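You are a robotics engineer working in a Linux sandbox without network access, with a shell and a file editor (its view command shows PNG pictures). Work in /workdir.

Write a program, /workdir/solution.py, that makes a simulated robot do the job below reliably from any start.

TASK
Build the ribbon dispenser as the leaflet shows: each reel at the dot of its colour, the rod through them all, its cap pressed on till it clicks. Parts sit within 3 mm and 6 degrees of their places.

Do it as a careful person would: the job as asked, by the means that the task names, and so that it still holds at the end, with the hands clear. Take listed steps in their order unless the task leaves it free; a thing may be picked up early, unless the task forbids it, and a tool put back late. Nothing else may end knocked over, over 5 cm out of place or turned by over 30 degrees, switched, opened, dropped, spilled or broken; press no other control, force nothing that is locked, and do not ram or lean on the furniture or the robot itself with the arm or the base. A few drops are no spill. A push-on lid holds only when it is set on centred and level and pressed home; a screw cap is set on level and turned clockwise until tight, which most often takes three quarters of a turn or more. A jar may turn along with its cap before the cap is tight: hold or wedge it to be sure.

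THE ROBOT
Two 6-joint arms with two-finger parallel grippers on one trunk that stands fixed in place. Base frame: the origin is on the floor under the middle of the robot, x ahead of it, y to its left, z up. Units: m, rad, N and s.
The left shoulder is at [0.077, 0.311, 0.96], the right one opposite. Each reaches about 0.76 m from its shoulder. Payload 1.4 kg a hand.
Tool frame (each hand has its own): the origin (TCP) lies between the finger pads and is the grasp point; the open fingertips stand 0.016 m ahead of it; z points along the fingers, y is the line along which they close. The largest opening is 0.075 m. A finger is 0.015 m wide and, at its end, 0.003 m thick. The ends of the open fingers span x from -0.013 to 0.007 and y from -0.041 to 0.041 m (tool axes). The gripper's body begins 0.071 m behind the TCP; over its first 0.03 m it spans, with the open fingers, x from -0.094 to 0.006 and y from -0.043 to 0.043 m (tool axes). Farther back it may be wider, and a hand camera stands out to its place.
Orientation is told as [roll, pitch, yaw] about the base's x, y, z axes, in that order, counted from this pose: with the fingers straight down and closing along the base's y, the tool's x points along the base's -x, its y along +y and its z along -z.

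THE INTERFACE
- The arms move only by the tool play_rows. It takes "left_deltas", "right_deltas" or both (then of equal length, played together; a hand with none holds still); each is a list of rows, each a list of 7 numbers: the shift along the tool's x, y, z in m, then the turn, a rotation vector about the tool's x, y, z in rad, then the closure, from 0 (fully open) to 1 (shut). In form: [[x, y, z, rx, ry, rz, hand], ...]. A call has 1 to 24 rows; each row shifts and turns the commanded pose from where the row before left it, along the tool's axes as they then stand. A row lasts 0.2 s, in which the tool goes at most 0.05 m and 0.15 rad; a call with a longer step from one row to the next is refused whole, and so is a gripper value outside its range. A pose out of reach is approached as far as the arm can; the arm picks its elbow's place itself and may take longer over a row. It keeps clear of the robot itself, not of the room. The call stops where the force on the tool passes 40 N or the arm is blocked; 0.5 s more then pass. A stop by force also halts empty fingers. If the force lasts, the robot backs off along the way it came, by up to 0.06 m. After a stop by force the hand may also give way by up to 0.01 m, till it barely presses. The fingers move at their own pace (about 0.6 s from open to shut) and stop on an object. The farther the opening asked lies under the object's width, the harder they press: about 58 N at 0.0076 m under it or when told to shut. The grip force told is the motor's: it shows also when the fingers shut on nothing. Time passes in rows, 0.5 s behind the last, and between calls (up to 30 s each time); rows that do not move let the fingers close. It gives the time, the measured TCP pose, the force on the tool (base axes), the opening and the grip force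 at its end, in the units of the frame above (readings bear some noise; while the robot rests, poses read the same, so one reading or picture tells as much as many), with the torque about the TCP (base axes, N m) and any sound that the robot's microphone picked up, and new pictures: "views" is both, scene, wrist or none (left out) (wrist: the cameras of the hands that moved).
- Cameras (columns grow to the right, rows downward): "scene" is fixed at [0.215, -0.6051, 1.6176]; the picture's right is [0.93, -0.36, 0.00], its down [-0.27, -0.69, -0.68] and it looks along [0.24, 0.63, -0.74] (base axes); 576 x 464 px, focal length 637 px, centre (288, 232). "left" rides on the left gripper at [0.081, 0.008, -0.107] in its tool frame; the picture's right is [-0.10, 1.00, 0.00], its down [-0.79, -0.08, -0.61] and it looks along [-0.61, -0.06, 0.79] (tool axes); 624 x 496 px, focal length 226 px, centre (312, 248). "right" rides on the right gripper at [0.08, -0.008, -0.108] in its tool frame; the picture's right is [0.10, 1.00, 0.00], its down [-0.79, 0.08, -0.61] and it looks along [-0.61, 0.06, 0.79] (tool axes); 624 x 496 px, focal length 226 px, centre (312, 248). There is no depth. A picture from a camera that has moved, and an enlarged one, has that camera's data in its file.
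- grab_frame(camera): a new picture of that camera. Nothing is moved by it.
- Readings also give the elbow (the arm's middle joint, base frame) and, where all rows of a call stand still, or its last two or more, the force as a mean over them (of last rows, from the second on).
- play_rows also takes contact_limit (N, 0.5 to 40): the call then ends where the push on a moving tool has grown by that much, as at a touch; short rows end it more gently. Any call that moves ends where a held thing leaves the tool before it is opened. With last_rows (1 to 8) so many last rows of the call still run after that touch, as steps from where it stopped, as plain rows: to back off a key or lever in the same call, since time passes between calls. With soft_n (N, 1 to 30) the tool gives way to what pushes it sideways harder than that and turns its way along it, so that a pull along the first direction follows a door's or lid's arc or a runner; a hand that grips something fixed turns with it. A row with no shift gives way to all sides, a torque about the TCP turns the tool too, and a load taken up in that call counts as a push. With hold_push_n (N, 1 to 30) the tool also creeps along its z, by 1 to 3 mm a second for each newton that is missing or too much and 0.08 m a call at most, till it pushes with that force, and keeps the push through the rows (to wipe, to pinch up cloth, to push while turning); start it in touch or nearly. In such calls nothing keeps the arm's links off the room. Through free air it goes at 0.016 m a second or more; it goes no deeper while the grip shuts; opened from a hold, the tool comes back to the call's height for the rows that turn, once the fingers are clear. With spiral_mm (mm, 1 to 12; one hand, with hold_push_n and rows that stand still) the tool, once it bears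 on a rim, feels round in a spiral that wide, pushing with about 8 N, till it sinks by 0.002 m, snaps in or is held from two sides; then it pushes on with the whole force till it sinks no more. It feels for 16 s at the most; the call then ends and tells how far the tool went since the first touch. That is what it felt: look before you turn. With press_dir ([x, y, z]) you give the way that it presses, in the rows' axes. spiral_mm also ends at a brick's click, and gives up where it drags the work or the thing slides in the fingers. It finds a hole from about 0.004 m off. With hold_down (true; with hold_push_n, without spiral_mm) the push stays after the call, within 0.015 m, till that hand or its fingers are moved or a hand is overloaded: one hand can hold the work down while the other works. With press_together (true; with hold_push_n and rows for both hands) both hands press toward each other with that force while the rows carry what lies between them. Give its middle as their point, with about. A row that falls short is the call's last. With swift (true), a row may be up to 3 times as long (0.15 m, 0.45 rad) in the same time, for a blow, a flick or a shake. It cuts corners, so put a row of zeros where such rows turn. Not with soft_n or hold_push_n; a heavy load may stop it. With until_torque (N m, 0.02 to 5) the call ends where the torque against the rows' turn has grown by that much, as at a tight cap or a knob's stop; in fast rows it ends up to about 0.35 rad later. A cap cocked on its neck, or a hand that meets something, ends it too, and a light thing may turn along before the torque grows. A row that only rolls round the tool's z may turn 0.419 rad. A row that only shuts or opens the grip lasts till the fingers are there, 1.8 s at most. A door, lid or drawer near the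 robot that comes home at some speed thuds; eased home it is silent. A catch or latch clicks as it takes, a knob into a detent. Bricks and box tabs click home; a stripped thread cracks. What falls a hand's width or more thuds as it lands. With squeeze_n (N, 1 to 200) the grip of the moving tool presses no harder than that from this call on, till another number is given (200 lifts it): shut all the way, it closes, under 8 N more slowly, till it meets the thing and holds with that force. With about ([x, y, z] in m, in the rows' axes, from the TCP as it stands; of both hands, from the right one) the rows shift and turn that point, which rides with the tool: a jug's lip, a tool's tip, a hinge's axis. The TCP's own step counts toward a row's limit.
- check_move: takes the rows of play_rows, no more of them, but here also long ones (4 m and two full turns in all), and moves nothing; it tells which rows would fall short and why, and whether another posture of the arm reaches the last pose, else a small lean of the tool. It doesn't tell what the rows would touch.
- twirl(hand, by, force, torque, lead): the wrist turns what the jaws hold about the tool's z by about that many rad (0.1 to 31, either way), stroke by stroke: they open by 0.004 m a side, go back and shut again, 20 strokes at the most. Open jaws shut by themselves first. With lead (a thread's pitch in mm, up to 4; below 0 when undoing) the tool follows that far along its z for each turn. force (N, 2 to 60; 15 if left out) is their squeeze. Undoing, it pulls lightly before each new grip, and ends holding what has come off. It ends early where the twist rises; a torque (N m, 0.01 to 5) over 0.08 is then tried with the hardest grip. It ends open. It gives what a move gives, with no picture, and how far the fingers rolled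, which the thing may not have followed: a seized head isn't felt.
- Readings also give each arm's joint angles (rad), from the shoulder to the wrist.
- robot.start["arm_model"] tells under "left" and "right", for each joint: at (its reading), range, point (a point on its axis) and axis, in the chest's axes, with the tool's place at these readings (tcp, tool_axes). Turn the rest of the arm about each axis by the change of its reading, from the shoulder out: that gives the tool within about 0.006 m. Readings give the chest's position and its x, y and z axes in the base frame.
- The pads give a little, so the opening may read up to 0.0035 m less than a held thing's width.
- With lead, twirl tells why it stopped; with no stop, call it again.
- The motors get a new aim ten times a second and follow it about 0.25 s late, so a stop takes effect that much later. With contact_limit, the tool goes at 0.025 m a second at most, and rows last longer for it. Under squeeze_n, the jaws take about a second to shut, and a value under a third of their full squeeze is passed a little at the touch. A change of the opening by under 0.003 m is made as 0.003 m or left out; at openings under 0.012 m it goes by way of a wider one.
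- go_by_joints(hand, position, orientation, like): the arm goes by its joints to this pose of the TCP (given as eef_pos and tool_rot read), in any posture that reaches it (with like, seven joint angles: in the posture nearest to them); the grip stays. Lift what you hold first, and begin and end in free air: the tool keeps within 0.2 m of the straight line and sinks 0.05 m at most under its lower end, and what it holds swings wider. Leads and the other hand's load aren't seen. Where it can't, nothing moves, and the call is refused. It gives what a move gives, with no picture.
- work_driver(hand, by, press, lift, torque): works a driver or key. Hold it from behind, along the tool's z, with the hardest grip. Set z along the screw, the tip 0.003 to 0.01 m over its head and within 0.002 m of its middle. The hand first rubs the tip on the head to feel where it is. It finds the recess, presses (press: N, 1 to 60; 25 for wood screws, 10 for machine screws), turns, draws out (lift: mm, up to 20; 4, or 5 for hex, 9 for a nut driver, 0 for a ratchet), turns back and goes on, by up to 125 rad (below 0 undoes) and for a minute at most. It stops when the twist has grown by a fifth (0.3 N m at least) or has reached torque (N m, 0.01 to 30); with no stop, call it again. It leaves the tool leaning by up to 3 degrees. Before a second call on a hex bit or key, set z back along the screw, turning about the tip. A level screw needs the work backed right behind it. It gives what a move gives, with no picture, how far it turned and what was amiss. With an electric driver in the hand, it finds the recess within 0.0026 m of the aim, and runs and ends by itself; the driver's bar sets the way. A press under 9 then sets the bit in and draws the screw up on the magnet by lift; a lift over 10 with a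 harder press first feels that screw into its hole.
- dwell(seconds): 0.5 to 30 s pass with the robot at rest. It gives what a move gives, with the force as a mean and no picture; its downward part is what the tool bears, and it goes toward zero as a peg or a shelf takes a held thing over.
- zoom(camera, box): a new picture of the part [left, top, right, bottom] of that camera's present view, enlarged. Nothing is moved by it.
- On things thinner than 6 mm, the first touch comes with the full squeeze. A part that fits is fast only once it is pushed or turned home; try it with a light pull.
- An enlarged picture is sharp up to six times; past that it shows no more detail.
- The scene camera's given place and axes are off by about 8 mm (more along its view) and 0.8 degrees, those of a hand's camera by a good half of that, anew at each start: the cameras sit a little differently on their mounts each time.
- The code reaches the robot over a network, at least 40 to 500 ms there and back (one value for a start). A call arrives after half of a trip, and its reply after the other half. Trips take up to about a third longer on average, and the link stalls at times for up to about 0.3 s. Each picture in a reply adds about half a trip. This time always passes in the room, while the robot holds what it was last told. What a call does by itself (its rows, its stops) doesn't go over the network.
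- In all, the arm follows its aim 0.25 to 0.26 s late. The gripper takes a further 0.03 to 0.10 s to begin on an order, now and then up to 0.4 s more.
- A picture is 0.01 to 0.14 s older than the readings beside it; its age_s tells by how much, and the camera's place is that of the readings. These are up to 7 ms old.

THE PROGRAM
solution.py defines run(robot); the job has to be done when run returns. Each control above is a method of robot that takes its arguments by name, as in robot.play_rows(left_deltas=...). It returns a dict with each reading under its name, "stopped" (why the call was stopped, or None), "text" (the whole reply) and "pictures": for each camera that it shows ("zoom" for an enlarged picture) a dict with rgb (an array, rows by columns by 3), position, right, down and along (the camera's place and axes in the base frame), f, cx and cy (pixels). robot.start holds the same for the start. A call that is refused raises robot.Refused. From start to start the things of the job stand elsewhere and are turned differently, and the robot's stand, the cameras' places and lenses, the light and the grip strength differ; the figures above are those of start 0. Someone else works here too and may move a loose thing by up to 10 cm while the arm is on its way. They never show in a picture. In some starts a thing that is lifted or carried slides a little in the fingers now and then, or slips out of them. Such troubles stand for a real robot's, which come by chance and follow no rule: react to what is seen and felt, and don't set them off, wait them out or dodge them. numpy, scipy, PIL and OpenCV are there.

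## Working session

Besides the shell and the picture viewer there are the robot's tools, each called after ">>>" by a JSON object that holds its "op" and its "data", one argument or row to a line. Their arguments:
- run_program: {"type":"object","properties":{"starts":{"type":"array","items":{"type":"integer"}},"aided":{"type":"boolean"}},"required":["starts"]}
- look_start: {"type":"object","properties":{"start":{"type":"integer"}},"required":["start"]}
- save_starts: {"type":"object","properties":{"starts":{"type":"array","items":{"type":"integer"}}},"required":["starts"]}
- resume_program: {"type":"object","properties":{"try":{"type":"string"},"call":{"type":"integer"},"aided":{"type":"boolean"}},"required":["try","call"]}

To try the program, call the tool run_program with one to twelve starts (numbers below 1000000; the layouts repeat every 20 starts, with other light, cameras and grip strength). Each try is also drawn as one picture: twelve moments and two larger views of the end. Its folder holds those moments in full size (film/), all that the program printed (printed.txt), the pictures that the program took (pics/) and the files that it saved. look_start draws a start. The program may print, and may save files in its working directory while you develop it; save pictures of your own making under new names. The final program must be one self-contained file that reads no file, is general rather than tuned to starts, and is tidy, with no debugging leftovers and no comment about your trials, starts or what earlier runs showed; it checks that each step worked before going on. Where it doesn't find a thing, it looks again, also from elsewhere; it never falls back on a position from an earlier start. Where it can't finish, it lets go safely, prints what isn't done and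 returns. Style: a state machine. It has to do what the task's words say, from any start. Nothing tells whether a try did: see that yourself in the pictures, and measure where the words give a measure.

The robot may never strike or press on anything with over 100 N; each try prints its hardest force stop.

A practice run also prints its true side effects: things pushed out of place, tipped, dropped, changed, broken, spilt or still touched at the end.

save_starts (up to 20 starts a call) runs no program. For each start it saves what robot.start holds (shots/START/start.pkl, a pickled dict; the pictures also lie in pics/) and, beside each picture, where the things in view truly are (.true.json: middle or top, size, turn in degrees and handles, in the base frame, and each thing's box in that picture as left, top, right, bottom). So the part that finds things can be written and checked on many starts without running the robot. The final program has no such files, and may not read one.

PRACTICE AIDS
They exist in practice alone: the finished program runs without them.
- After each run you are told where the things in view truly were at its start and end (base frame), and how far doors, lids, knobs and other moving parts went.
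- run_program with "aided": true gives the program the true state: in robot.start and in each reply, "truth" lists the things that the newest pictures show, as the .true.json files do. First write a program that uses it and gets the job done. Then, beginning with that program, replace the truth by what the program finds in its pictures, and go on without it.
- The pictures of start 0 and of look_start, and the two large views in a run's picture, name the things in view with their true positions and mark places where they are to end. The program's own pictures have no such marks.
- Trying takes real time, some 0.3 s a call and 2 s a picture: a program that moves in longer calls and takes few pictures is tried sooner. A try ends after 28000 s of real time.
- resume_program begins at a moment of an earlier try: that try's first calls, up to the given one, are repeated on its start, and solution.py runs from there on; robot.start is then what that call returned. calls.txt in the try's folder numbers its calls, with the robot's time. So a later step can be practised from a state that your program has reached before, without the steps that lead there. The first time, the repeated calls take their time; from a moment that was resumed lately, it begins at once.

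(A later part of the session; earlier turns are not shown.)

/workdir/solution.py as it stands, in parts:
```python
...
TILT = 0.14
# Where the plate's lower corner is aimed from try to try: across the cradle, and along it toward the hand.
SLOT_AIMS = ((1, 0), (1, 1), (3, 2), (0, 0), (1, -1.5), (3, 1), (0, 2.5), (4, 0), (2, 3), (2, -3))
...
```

```bash
cd /workdir && cat src/a_geom.py src/b_shape.py src/d_vision.py
```

```text
"""Builds the ribbon dispenser: cradle, end boards, dividers, reels, rod and cap."""

import collections
import contextlib
import copy
import enum
import functools
import heapq
import itertools

import cv2
import numpy as np
from scipy.linalg import block_diag
from scipy.spatial import ConvexHull
from scipy.spatial.transform import Rotation

X, Y, Z = np.eye(3)

# Kinds of edge: plain; seen only on the outline; too fine and repetitive for a wide search.
SHARP, ROUND, FINE = range(3)


# ---------------------------------------------------------------- poses

def rotation(vector):
    return cv2.Rodrigues(np.asarray(vector, float))[0]


def rotation_vector(matrix):
    return Rotation.from_matrix(matrix).as_rotvec()


def orthonormal(matrix):
    left, _, right = np.linalg.svd(matrix)
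    return left @ right


def pose(position=(0, 0, 0), axes=np.eye(3)):
    result = np.eye(4)
    result[:3, :3], result[:3, 3] = axes, position
    return result


def inverse(frame):
    return pose(-frame[:3, :3].T @ frame[:3, 3], frame[:3, :3].T)


def place(frame, points):
    return np.asarray(points) @ frame[:3, :3].T + frame[:3, 3]


def shifted(frame, shift):
    return pose(frame[:3, 3] + shift, frame[:3, :3])


def nudged(frame, step):
    """The frame shifted by step[:3] and turned about its origin by step[3:], in outer axes."""
    return pose(frame[:3, 3] + step[:3], rotation(step[3:]) @ frame[:3, :3])


def difference(frame, start):
    """The step that nudges start to frame."""
    return np.r_[frame[:3, 3] - start[:3, 3], rotation_vector(frame[:3, :3] @ start[:3, :3].T)]


def between(start, end, share):
    return nudged(start, share * difference(end, start))


def upright(x, y, z, yaw=0.0):
    return pose((x, y, z), rotation(Z * yaw))


def heading(frame):
    """How far the frame's y axis is turned about the vertical."""
    return np.arctan2(-frame[0, 1], frame[1, 1])


def wrapped(angle):
    return (angle + np.pi) % (2 * np.pi) - np.pi


def unit(vectors):
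    return vectors / (np.linalg.norm(vectors, axis=-1, keepdims=True) + 1e-12)


# ---------------------------------------------------------------- shapes

class Shape:
    """Convex solids, which hide what lies behind them, and points along the edges.

    The points inside show the shape's colour; marks are (colour, points) of other colours.
    Riders are (shape, pose) of things that move with it."""

    def __init__(self, colour, inside=()):
        self.colour, self.inside = colour, np.array(inside)
        self.marks, self.riders, self.solids, self.corners = [], [], [], []
        self.points, self.tangents = np.zeros((0, 3)), np.zeros((0, 3))
        self.sides = np.zeros((0, 2, 3))
        self.kinds = np.zeros(0, int)

    def bounds(self):
        corners = np.vstack(self.corners)
        return corners.min(0), corners.max(0)

    def riders_at(self, frame):
        return [(shape, frame @ seat) for shape, seat in self.riders]

    def edge(self, start, end, sides, spacing=0.003, kind=SHARP):
        """An edge between two faces, given by their normals."""
        start, end = np.asarray(start, float), np.asarray(end, float)
        count = max(1, round(np.linalg.norm(end - start) / spacing))
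        share = (np.arange(count)[:, None] + 0.5) / count
        self.points = np.r_[self.points, start + share * (end - start)]
        self.tangents = np.r_[self.tangents, [unit(end - start)] * count]
        self.sides = np.r_[self.sides, [sides] * count]
        self.kinds = np.r_[self.kinds, [kind] * count]

    def circle(self, centre, normal, radius, count=16):
        """The rim of a dot or a hole on a face."""
        first = unit(np.cross(normal, X if abs(normal[0]) < 0.9 else Y))
        second = np.cross(normal, first)
        for angle in np.arange(count) * 2 * np.pi / count:
            spoke = first * np.cos(angle) + second * np.sin(angle)
            point, along = centre + radius * spoke, np.cross(normal, spoke) * 1e-4
            self.edge(point - along, point + along, (normal, normal))

    def hull(self, corners):
        corners = np.asarray(corners, float)
        self.solids.append(np.unique(ConvexHull(corners).equations.round(7), axis=0))
        self.corners.append(corners)

    def box(self, *spans):
        self.hull(list(itertools.product(*spans)))

    def prism(self, outline, low, high, spacing=0.003, kind=SHARP, solid=True):
        """A convex outline in (x, z), given anticlockwise, drawn out along y."""
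        ring = np.array([(x, 0, z) for x, z in outline])
        lower, upper = ring + low * Y, ring + high * Y
        normals = unit(np.cross(upper - lower, np.roll(ring, -1, 0) - ring))
        if solid:
            self.hull(np.r_[lower, upper])
        for k in range(len(ring)):
            self.edge(lower[k - 1], lower[k], (normals[k - 1], -Y), spacing, kind)
            self.edge(upper[k - 1], upper[k], (normals[k - 1], Y), spacing, kind)
            smooth = normals[k - 1] @ normals[k] > 0.8
            self.edge(lower[k], upper[k], (normals[k - 1], normals[k]), spacing,
                      ROUND if smooth else kind)

    def lathe(self, profile, count, spacing):
        """A convex body round the y axis, given by (y, radius) pairs. Only its outline shows."""
        rings = np.array([[(x, y, z) for x, z in round_outline(radius, count)] for y, radius in profile])
        self.hull(np.vstack(rings))
        bands = unit(np.cross(rings[1:] - rings[:-1], np.roll(rings[1:], -1, 1) - rings[1:]))
        normals = [[-Y] * count, *bands, [Y] * count]
        for k in range(count):
            for ring, before, after in zip(rings, normals, normals[1:]):
                self.edge(ring[k - 1], ring[k], (before[k - 1], after[k - 1]), spacing, ROUND)
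            for lower, upper, band in zip(rings, rings[1:], bands):
                self.edge(lower[k], upper[k], (band[k - 1], band[k]), spacing, ROUND)


def lattice(*spans):
    """Points spread evenly over a box, each side given as (low, high, count)."""
    return list(itertools.product(*(np.linspace(*span) for span in spans)))


def round_outline(radius, count=24):
    angles = np.arange(count) * 2 * np.pi / count
    return radius * np.c_[np.cos(angles), np.sin(angles)]


def hidden(points, eye, bodies):
    """Which points lie behind one of the bodies, each a (shape, pose), as seen from the eye."""
    result = np.zeros(len(points), bool)
    ends = points + unit(eye - points) * 0.0012
    for shape, frame in bodies:
        back = inverse(frame)
        start = place(back, eye)
        rays = place(back, ends) - start
        for planes in shape.solids:
            height = planes[:, :3] @ start + planes[:, 3] + 0.00005
            rate = rays @ planes[:, :3].T
            reach = -height / np.where(np.abs(rate) < 1e-12, 1e-12, rate)
            enter = np.where(rate <= -1e-12, reach, 0).max(1)
            leave = np.where(rate > -1e-12, reach, 1).min(1)
            result |= np.maximum(enter, 0) < np.minimum(leave, 1)
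    return result



def gap(points, bodies):
    """The least distance from the points to the boxes round the bodies."""
    result = 1.0
    for shape, frame in bodies:
        low, high = shape.bounds
        local = place(inverse(frame), points)
        result = min(result, np.linalg.norm(local - np.clip(local, low, high), axis=1).min())
    return result

# ---------------------------------------------------------------- pictures

# Hue in degrees, saturation and brightness, each as (low, high), with the table taken as white.
COLOURS = {
    "brown": ((12, 29), (0.30, 1.0), (0.0, 0.68)),
    "tan": ((28, 42), (0.30, 0.85), (0.33, 1.3)),
    "brass": ((32, 52), (0.35, 1.0), (0.15, 1.3)),
    "red": ((-15, 11), (0.35, 1.0), (0.2, 1.5)),
    "orange": ((18, 33), (0.42, 1.0), (0.5, 1.5)),
    "yellow": ((42, 64), (0.35, 1.0), (0.3, 1.5)),
    "green": ((75, 135), (0.25, 1.0), (0.15, 1.5)),
    "blue": ((200, 240), (0.25, 1.0), (0.15, 1.5)),
    "purple": ((255, 310), (0.20, 1.0), (0.15, 1.5)),
    "black": ((-60, 360), (0.0, 0.45), (0.0, 0.33)),
}
HAND_FOCAL = 226.0
DIRECTIONS = 12
OUTLINE_BLUR = 0.4  # px
MARK_MERIT = 0.1  # what a mark of the right colour adds to a match
SURE = 0.6  # the score from which a sighting is believed


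def white_point(rgb):
    pixels = rgb.reshape(-1, 3)[::7].astype(np.float32) + 1
    light = pixels.mean(1)
    return np.median(pixels[light >= np.percentile(light, 60)], 0)


def picture_frame(picture):
    return pose(picture["position"], orthonormal(np.c_[picture["right"], picture["down"], picture["along"]]))


class View:
    """A picture with the best known pose of its camera. Blinds ride with the camera."""

    def __init__(self, picture, frame, white=None, blinds=()):
        self.rgb = picture["rgb"]
        self.frame, self.blinds = frame, list(blinds)
        self.focal = picture["f"]
        self.centre = np.array([picture["cx"], picture["cy"]]) - 0.5
        self.size = np.array(self.rgb.shape[1::-1])
        self.scale = max(1.0, self.focal / HAND_FOCAL) ** 0.6
        self.white = white_point(self.rgb) if white is None else white
        self.image = cv2.GaussianBlur(self.rgb.astype(np.float32), (0, 0), 0.7) / self.white
        self.colour_maps = {}

    def register(self, seen, known):
        """Moves the camera so that a thing that it saw at one pose lies at the known one."""
        correction = known @ inverse(seen)
        self.frame = correction @ self.frame

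    def project(self, points):
        local = place(inverse(self.frame), points)
        return self.centre + self.focal * local[..., :2] / np.maximum(local[..., 2:], 1e-3)

    def inside(self, pixels, margin=4):
        return ((pixels > margin) & (pixels < self.size - 1 - margin)).all(-1)

    def sees(self, points, bodies=()):
        blinds = [(shape, self.frame @ frame) for shape, frame in self.blinds]
        result = self.inside(self.project(points))
        result[result] = ~hidden(points[result], self.frame[:3, 3], [*bodies, *blinds])
        return result

    def read(self, layer, pixels, *index):
        """The values of a map at the nearest pixels."""
        spots = np.clip(np.rint(pixels), 0, self.size - 1).astype(int)
        return layer[(*index, spots[..., 1], spots[..., 0])]

    def colour(self, name):
        """How well each pixel has this colour, from 0 to 1."""
        if name not in self.colour_maps:
            hsv = cv2.cvtColor(cv2.GaussianBlur(self.image, (0, 0), 0.6) + 0.01, cv2.COLOR_RGB2HSV)
            hsv[..., 0] = (hsv[..., 0] + 30) % 360 - 30
            result = 1.0
            for k, ((low, high), soft) in enumerate(zip(COLOURS[name], (5.0, 0.12, 0.12))):
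                outside = np.maximum(low - hsv[..., k], hsv[..., k] - high)
                result = result * np.clip(1 - outside / soft, 0, 1)
            self.colour_maps[name] = result
        return self.colour_maps[name]

    def edges(self):
        """For each direction, how clear an edge crosses it near each pixel, from 0 to 1."""
        image = np.sqrt(cv2.GaussianBlur(self.image, (0, 0), 0.6 * self.scale))
        across, down = (cv2.Sobel(image, -1, *order) * self.scale / 8 for order in ((1, 0), (0, 1)))
        layers = []
        for angle in np.arange(DIRECTIONS) * np.pi / DIRECTIONS:
            normal = np.linalg.norm(across * np.cos(angle) + down * np.sin(angle), axis=2)
            along = np.linalg.norm(down * np.cos(angle) - across * np.sin(angle), axis=2)
            strength = np.maximum(normal - along, 0).astype(np.float32)
            layers.append(cv2.GaussianBlur(strength / (strength + 0.03), (0, 0), 0.7 * self.scale))
        return np.array(layers)

    def edge_strength(self, pixels, normals):
        turn = np.arctan2(normals[..., 1], normals[..., 0]) / np.pi * DIRECTIONS
        return self.read(self.edges, pixels, np.rint(turn).astype(int) % DIRECTIONS)

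    def nearest_edges(self, pixels, normals, radius):
        """How far along each normal the picture has an edge, and how strong it is."""
        steps = np.arange(-radius - 1.5, radius + 1.51, 0.5)
        profile = 0
        for aside in (-self.scale, 0, self.scale):
            spots = (pixels + aside * normals[:, ::-1] * (1, -1))[:, None] + normals[:, None] * steps[:, None]
            profile = profile + cv2.remap(self.image, spots.astype(np.float32), None, cv2.INTER_CUBIC,
                                          borderMode=cv2.BORDER_REPLICATE) / 3
        slope = np.linalg.norm(profile[:, 2:] - profile[:, :-2], axis=2)
        before, middle, after, steps = slope[:, :-2], slope[:, 1:-1], slope[:, 2:], steps[2:-2]
        merit = np.minimum(middle, 0.2) * np.exp(-(steps / radius) ** 2)
        merit *= (middle >= before) & (middle > after)
        best = np.arange(len(pixels)), merit.argmax(1)
        bend = np.minimum(before[best] - 2 * middle[best] + after[best], -1e-6)
        offsets = steps[best[1]] + np.clip(0.25 * (before[best] - after[best]) / bend, -0.5, 0.5)
        return offsets, middle[best] * (merit[best] > 0)


# ---------------------------------------------------------------- fitting shapes to pictures

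def facing(shape, frame, points, view):
    """Which edge points face the camera, and which of these lie on the outline."""
    towards = unit(view.frame[:3, 3] - points) @ frame[:3, :3]
    front = (shape.sides * towards[..., None, :]).sum(-1)
    outline = (front[..., 0] > 0) != (front[..., 1] > 0)
    return np.where(shape.kinds == ROUND, outline, front.max(-1) > 0.02), outline


def edge_normals(shape, frame, points, view):
    """The pixels of the edge points, and the edges' outward normals in the picture."""
    pixels = view.project(points)
    along = unit(view.project(points + shape.tangents @ frame[:3, :3].T * 1e-4) - pixels)
    normals = along[..., ::-1] * (1, -1)
    outward = view.project(points + shape.sides.sum(1) @ frame[:3, :3].T * 1e-4) - pixels
    return pixels, normals * np.where((normals * outward).sum(-1, keepdims=True) < 0, -1, 1)


def visible_edges(shape, frame, view, others, fine=True):
    """Points, pixels, normals and outline flags of the edges that the view should show."""
    points = place(frame, shape.points)
    shown, outline = facing(shape, frame, points, view)
    shown &= fine | (shape.kinds != FINE)
    shown[shown] = view.sees(points[shown], [(shape, frame), *shape.riders_at(frame), *others])
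    pixels, normals = edge_normals(shape, frame, points, view)
    return points[shown], pixels[shown], normals[shown], (outline & (shape.kinds != FINE))[shown]


def pixel_rates(view, frame, points, normals):
    """How the pixels move along their normals when the frame is nudged."""
    local = place(inverse(view.frame), points)
    slope = np.c_[normals, -(normals * local[:, :2]).sum(1) / local[:, 2]] * view.focal / local[:, 2:]
    slope = slope @ view.frame[:3, :3].T
    return np.c_[slope, np.cross(points - frame[:3, 3], slope)]


def stiffness(frame, spread):
    """The weight of a guess with this spread of shifts and turns along its own axes."""
    axes = np.kron(np.eye(2), frame[:3, :3])
    return axes @ np.diag(np.asarray(spread, float) ** -2) @ axes.T


Sighting = collections.namedtuple("Sighting", "frame score count weight")


def refine(shape, frame, guess, spread, views, others, radii):
    """Pulls the shape's edges onto those of the pictures, within ever smaller radii.

    Blur makes an outline look a little wider or narrower; that is fitted as a seventh unknown."""
    prior = block_diag(stiffness(guess, spread), OUTLINE_BLUR ** -2)
    for radius in radii:
        rows = []
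        for view in views:
            points, pixels, normals, outline = visible_edges(shape, frame, view, others, radius < 2.6)
            if len(points):
                offsets, strengths = view.nearest_edges(pixels, normals, radius * view.scale)
                weights = np.clip(strengths / 0.1, 0, 1) * (strengths > 0.02) * min(0.5, 60 / len(points))
                rates = pixel_rates(view, frame, points, normals)
                rows.append(np.c_[rates / view.scale, outline, offsets / view.scale, weights])
        if not rows:
            return Sighting(frame, 0.0, 0, prior[:6, :6])
        rows = np.vstack(rows)
        rates, offsets, weights = rows[:, :7], rows[:, 7], rows[:, 8]
        step, drift = np.zeros(7), np.r_[difference(frame, guess), 0]
        for _ in range(5):
            trust = weights / (1 + ((offsets - rates @ step) / (0.3 * radius)) ** 2) / (0.3 * radius) ** 2
            weight = rates.T @ (rates * trust[:, None]) + prior
            step = np.linalg.solve(weight, rates.T @ (trust * offsets) - prior @ drift)
        frame = nudged(frame, step[:6])
    hits = (np.abs(offsets - rates @ step) < 0.8) & (weights > 0)
    return Sighting(frame, hits.mean() * colour_share(shape, frame, views, others), len(hits),
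                    np.linalg.inv(np.linalg.inv(weight)[:6, :6]))


def colour_share(shape, frame, views, others):
    """How well the shape shows its colours, where three quarters count as all and a few points tell little."""
    result, others = 1.0, [*shape.riders_at(frame), *others]
    for spots in ([(shape.colour, shape.inside)] if len(shape.inside) else [], shape.marks):
        values = [1.0] * 3
        for view, (colour, points) in itertools.product(views, spots):
            points = place(frame, points)
            values += list(view.read(view.colour(colour), view.project(points[view.sees(points, others)])))
        result *= min(1.0, np.mean(values) / 0.75)
    return result


def likely_shifts(shape, frame, view, others, reach, count=3):
    """The poses, within reach (m) across the view, at which the outline matches best."""
    points, pixels, normals, outline = visible_edges(shape, frame, view, others, False)
    if len(points) < 8:
        return []
    every = slice(None, None, max(1, len(points) // 150))
    points, pixels, normals, outline = points[every], pixels[every], normals[every], outline[every]
    span = reach * view.focal / np.median(place(inverse(view.frame), points)[:, 2])
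    stride = max(view.scale, span / 30)
    steps = np.arange(-np.ceil(span / stride), np.ceil(span / stride) + 1) * stride
    shifts = np.stack(np.meshgrid(steps, steps), -1)
    spots = pixels + shifts[:, :, None]
    merit = view.edge_strength(spots, normals).mean(-1)
    if outline.any():
        colour, step = view.colour(shape.colour), normals[outline] * 2 * view.scale
        merit += 0.4 * view.read(colour, spots[:, :, outline] - step).mean(-1)
        merit -= 0.15 * view.read(colour, spots[:, :, outline] + 1.5 * step).mean(-1)
    for name, mark in shape.marks:
        mark = place(frame, mark)
        merit += MARK_MERIT * view.read(view.colour(name), view.project(mark) + shifts[:, :, None]).mean(-1)
    merit = merit.astype(np.float32)
    peaks = np.argwhere(merit >= cv2.dilate(merit, np.ones((5, 5), np.uint8)))
    peaks = sorted(map(tuple, peaks), key=lambda peak: -merit[peak])[:count]
    return [(points, shifts[peak]) for peak in peaks if merit[peak] > 0.75 * merit.max()]


def locate(shape, guess, spread, views, others=(), reach=0.0):
    """Finds the shape near the guess. The first view is searched as far as reach (m)."""
    starts = [guess]
    for points, shift in likely_shifts(shape, guess, views[0], others, reach) if reach else []:
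        rates = np.vstack([pixel_rates(views[0], guess, points, np.tile(axis, (len(points), 1)))
                           for axis in np.eye(2)]) / np.sqrt(len(points))
        wanted = np.repeat(shift, len(points)) / np.sqrt(len(points))
        starts.append(nudged(guess, np.linalg.solve(rates.T @ rates + stiffness(guess, spread) * 4,
                                                    rates.T @ wanted)))
    tries = [refine(shape, start, guess, spread, views[:1], others, (5, 4, 3, 2.5, 2)) for start in starts]
    best = max(tries, key=lambda sighting: sighting.score * min(1.0, sighting.count / 30))
    return refine(shape, best.frame, guess, spread, views, others, (3, 2, 1.5, 1.5, 1.2))



def table_matches(shape, rests, view, others):
    """Poses on the table at which the shape matches the view, best first.

    Each of the rests is a way for the shape to lie at x = y = 0."""
    colour = view.colour(shape.colour)
    step = max(0.003, np.ptp(shape.inside, axis=0).min() / 4)
    grid = np.mgrid[0.15:0.85:step, -0.55:0.55:step, 0:1].reshape(3, -1).T
    middle = shape.inside.mean(0)
    grid = grid + place(rests[0], middle) * Z
    grid = grid[view.read(colour, view.project(grid)) > 0.5]
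    grid = grid[view.sees(grid, others)]
    tiles = grid[:, 0] // 0.05 * 100 + grid[:, 1] // 0.05
    matches = []
    for tile, rest in itertools.product(np.unique(tiles), rests):
        shifts = (grid[tiles == tile] - place(rest, middle)) * (1, 1, 0)
        pixels = view.project(shifts[:, None] + place(rest, shape.inside))
        cover = (view.read(colour, pixels) * view.inside(pixels)).mean(1)
        shifts, cover = shifts[cover > 0.5], cover[cover > 0.5]
        if len(shifts):
            frame = shifted(rest, shifts[0])
            points = place(frame, shape.points)
            chosen = np.flatnonzero(facing(shape, frame, points, view)[1] & (shape.kinds != FINE))
            chosen = chosen[::max(1, len(chosen) // 50)]
            normals = edge_normals(shape, frame, points, view)[1][chosen]
            pixels = view.project(points[chosen] + (shifts - shifts[0])[:, None])
            merit = cover + view.edge_strength(pixels, normals).mean(1)
            merit -= view.read(colour, pixels + 3 * view.scale * normals).mean(1)
            for name, mark in shape.marks:
                pixels = view.project(shifts[:, None] + place(rest, mark))
                merit += MARK_MERIT * view.read(view.colour(name), pixels).mean(1)
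            matches.append((merit.max(), shifted(rest, shifts[merit.argmax()])))
    return [frame for _, frame in sorted(matches, key=lambda match: -match[0])]


def search(shape, rests, spread, view, others, tries=8):
    """Sightings of things of this shape on the table, the likeliest first."""
    found, tried = [], []
    for guess in table_matches(shape, rests, view, others):
        if len(tried) == tries:
            break
        if view.sees(place(guess, shape.inside), [(shape, frame) for frame in found]).mean() < 0.5 or any(
                np.abs(difference(guess, old) / (0.01, 0.01, 0.01, 0.3, 0.3, 0.3)).max() < 1 for old in tried):
            continue
        tried.append(guess)
        sighting = locate(shape, guess, spread, [view], others, reach=0.006)
        if sighting.score > SURE and sighting.count > 15:
            found.append(sighting.frame)
            yield sighting


def levelled(frame, rest):
    """The frame as it would be if it rested exactly like this."""
    return pose((*frame[:2, 3], rest[2, 3]), rotation(np.cross(frame[:3, :3] @ rest[2, :3], Z)) @ frame[:3, :3])


def corroborate(shape, rest, spread, first, views, others):
    """What all the views that show the place make of a sighting. Its count is that of the views that agree."""
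    guess = levelled(first.frame, rest)
    sightings = [locate(shape, guess, spread, [view], others, 0.01) for view in views
                 if view.sees(place(guess, shape.inside), others).mean() > 0.7]
    sure = [sighting for sighting in sightings if sighting.score > SURE]
    if not sure:
        return Sighting(guess, 0.0, 0, None)
    frame = nudged(guess, np.median([difference(sighting.frame, guess) for sighting in sure], 0))
    errors = [difference(sighting.frame, frame) for sighting in sightings]
    scores = np.array([sighting.score * (error @ stiffness(frame, spread) @ error < 4)
                       for sighting, error in zip(sightings, errors)])
    return Sighting(levelled(frame, rest), scores.mean(), np.sum(scores > SURE), None)


def best_apart(shape, candidates, others, least):
    """The best of the corroborated sightings, as bodies that overlap neither each other nor the others.

    Against a thing of the same colour edges are easily mistaken, so a sighting there must be clearer."""
    chosen, alike = [], [body for body in others if body[0].colour == shape.colour]
    for found in sorted(candidates, key=lambda found: -found.score * min(found.count, 3)):
        points = place(found.frame, shape.inside)
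        clear = found.count > 1 and found.score > least + 0.13 * (gap(points, alike) < 0.01)
        if clear and gap(points, others) > 0.002 and gap(points, chosen) > 0.008:
            chosen.append((shape, found.frame))
    return chosen
```

```bash
cd /workdir && sed -i 's/ from try to try:/ at each attempt:/' src/*.py && python3 final.py && grep -n "#" solution.py | grep -v "^[0-9]*:# -----" | cut -c1-160 && grep -n "open(\|pickle\|truth\|print(" solution.py && cp solution.py solution_067.py
```

```text
unused globals []
unused attrs []
2253 lines
19:# Kinds of edge: plain; seen only on the outline; too fine and repetitive for a wide search.
203:# Every part has its y axis along the rod and its origin on the rod's line, except the cradle,
204:# whose origin is under its middle. In the cradle, y points to the red end and -x to the dots.
209:CRADLE_FOOT = 0.002  # the rounded lower edge, which the pictures don't show
332:# Hue in degrees, saturation and brightness, each as (low, high), with the table taken as white.
347:OUTLINE_BLUR = 0.4  # px
348:MARK_MERIT = 0.1  # what a mark of the right colour adds to a match
349:SURE = 0.6  # the score from which a sighting is believed
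659:CLEAR_HEIGHT = TABLE + 0.105  # above everything on the table
663:# How far each joint's command must lead before the joint follows, and the spread of its play.
665:JOINT_STIFFNESS = np.array([80, 80, 80, 10, 10, 10])  # N m / rad
667:STRAIGHTEST, STEADY_ELBOW = 0.72, 1.0  # a nearly straight arm wobbles after each move
668:FLEX = 0.0015  # how far the arm gives under a light push without its readings showing it
669:SHELF_FRONT, SHELF_TOP, COLUMN_RADIUS = 0.16, 0.852, 0.05  # the robot's own body
722:        self.errors = np.zeros(18)  # of the six joint readings, the arm's stand and the camera's mount
744:    # -- calibration
820:    # -- seeing
842:    # -- moving
876:            return True  # the halfway pose makes the wrist turn the right way round
882:        if stopped and free and not self.reply["stopped"]:  # the straight way leads out of reach
986:# Spreads of poses along a thing's own axes: standing on the table, fallen over on it, fitted in the cradle,
987:# and that of the cradle in a close view.
992:SAG = 0.003  # how much the height of the table seems to change with the arm's posture
993:# Where the cameras are aimed, round after round: how far beyond the cradle, and how far to the left.
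1001:HEIGHT_ERRORS = (0.0, 0.025, -0.025)  # of a camera whose arm is not yet calibrated
1031:        self.sure = sure  # the score that tells it from its look-alikes, such as the leaflet's print
1032:        self.play = play  # how far it may lie from its seat along the rod
1033:        self.squeeze = squeeze  # the hardest grip that it takes
1034:        self.focus = focus  # the point to look at once it is fitted
1036:        self.frame = None  # where it was last known to be loose
1037:        self.home = None  # where it was first seen, and where its holder stays
1038:        self.seat = None  # the pose in the cradle that it has or is meant for
1106:    # -- the cradle
1117:        if shape.riders:  # of its wood, only the wall between the dots is sure to show
1178:    # -- single things
1236:    # -- the whole table
1243:                continue  # the rod's head looks like the cap
1382:IN_HAND = (0.004, 0.0003, 0.004, 0.005, 0.08, 0.005)  # the spread of a flat thing's pose between the fingers
1428:        self.pickup = None  # the tool's pose when it took hold
1548:    margins = ((bench.holders(), 0.035 if thing is bench.cap else 0.015),  # the cap is gripped below the holders' tops
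1652:# Where the plate's lower corner is aimed at each attempt: across the cradle, and along it toward the hand.
1749:END_GAP = 0.002  # between each board and the head or the cap
1756:DIP = 0.01  # so that the rod rides on the dividers and does not lift them
1757:# How the rod's tip is aimed at each attempt: across the cradle and upward.
1868:# Where the cap is aimed at each attempt: across the cradle and upward.
1870:TIP_DEPTH = 0.0115  # of the rod in the cap, once that has clicked
1872:FINGER_THICKNESS = 0.0048  # where it touches the rim of the head or the cap
1985:    rod_seat = cradle.frame @ ROD_SEAT  # as the left hand sees it
2055:MOST_SETBACKS = 10  # in a row, with no part fitted between them
2117:    # -- finding things
2158:    # -- the steps of the leaflet
2208:    # -- trouble and the end
797:    def learn(self, sighting, truth, own=False):
801:        rates, error = self.rates_at(sighting.frame[:3, 3]), difference(truth, sighting.frame)
2082:                print(f"Setback: {setback}.")
2239:        print("Not done: " + (", ".join(undone) + " not fitted." if undone else "the rod is not centred."))
2249:        print("The dispenser is built.")
```

```bash
cd /workdir && sed -i 's/def learn(self, sighting, truth, own=False)/def learn(self, sighting, known, own=False)/; s/difference(truth, sighting.frame)/difference(known, sighting.frame)/' src/e_hand.py && python3 final.py && ! grep -n truth solution.py && cp solution.py solution_067.py && cat res.py
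```

```text
unused globals []
unused attrs []
2253 lines
import re,sys,glob
for d in sorted(glob.glob(f'runs/{sys.argv[1]}_start*'),key=lambda d:int(d.split('start')[1])):
    L=open(d+'/notes.txt').read().split('\n'); tries={}; st=None; out=[]
    for l in L:
        m=re.search(r'===== (\w+)',l)
        if m: st=m.group(1); out.append([st,0,0])
        if '   hover' in l or 'poised' in l or ' back ' in l: out[-1][1]+=1
        if 'cap at' in l: out[-1][1]+=.5
    s=lambda n:''.join(str(int(o[1])) if o[1]<10 else '+' for o in out if o[0]==n)
    g=lambda k:[re.sub(r'\s+',' ',l.split(k)[1]).strip() for l in L if k in l]
    print(d.split('start')[1].rjust(4),'drags',len(s('place_cradle')),'B',s('fit_board'),'D',s('fit_divider'),'R',s('fit_reel'),'rod',s('fit_rod'),'cap',s('fit_cap'),'felt',g('] felt'),'bad',len(g('bad grip')),'ends',g('] ends'),'bore',[round(float(x.split()[1])/float(x.split()[2]),2) for x in g('] bore')])
```

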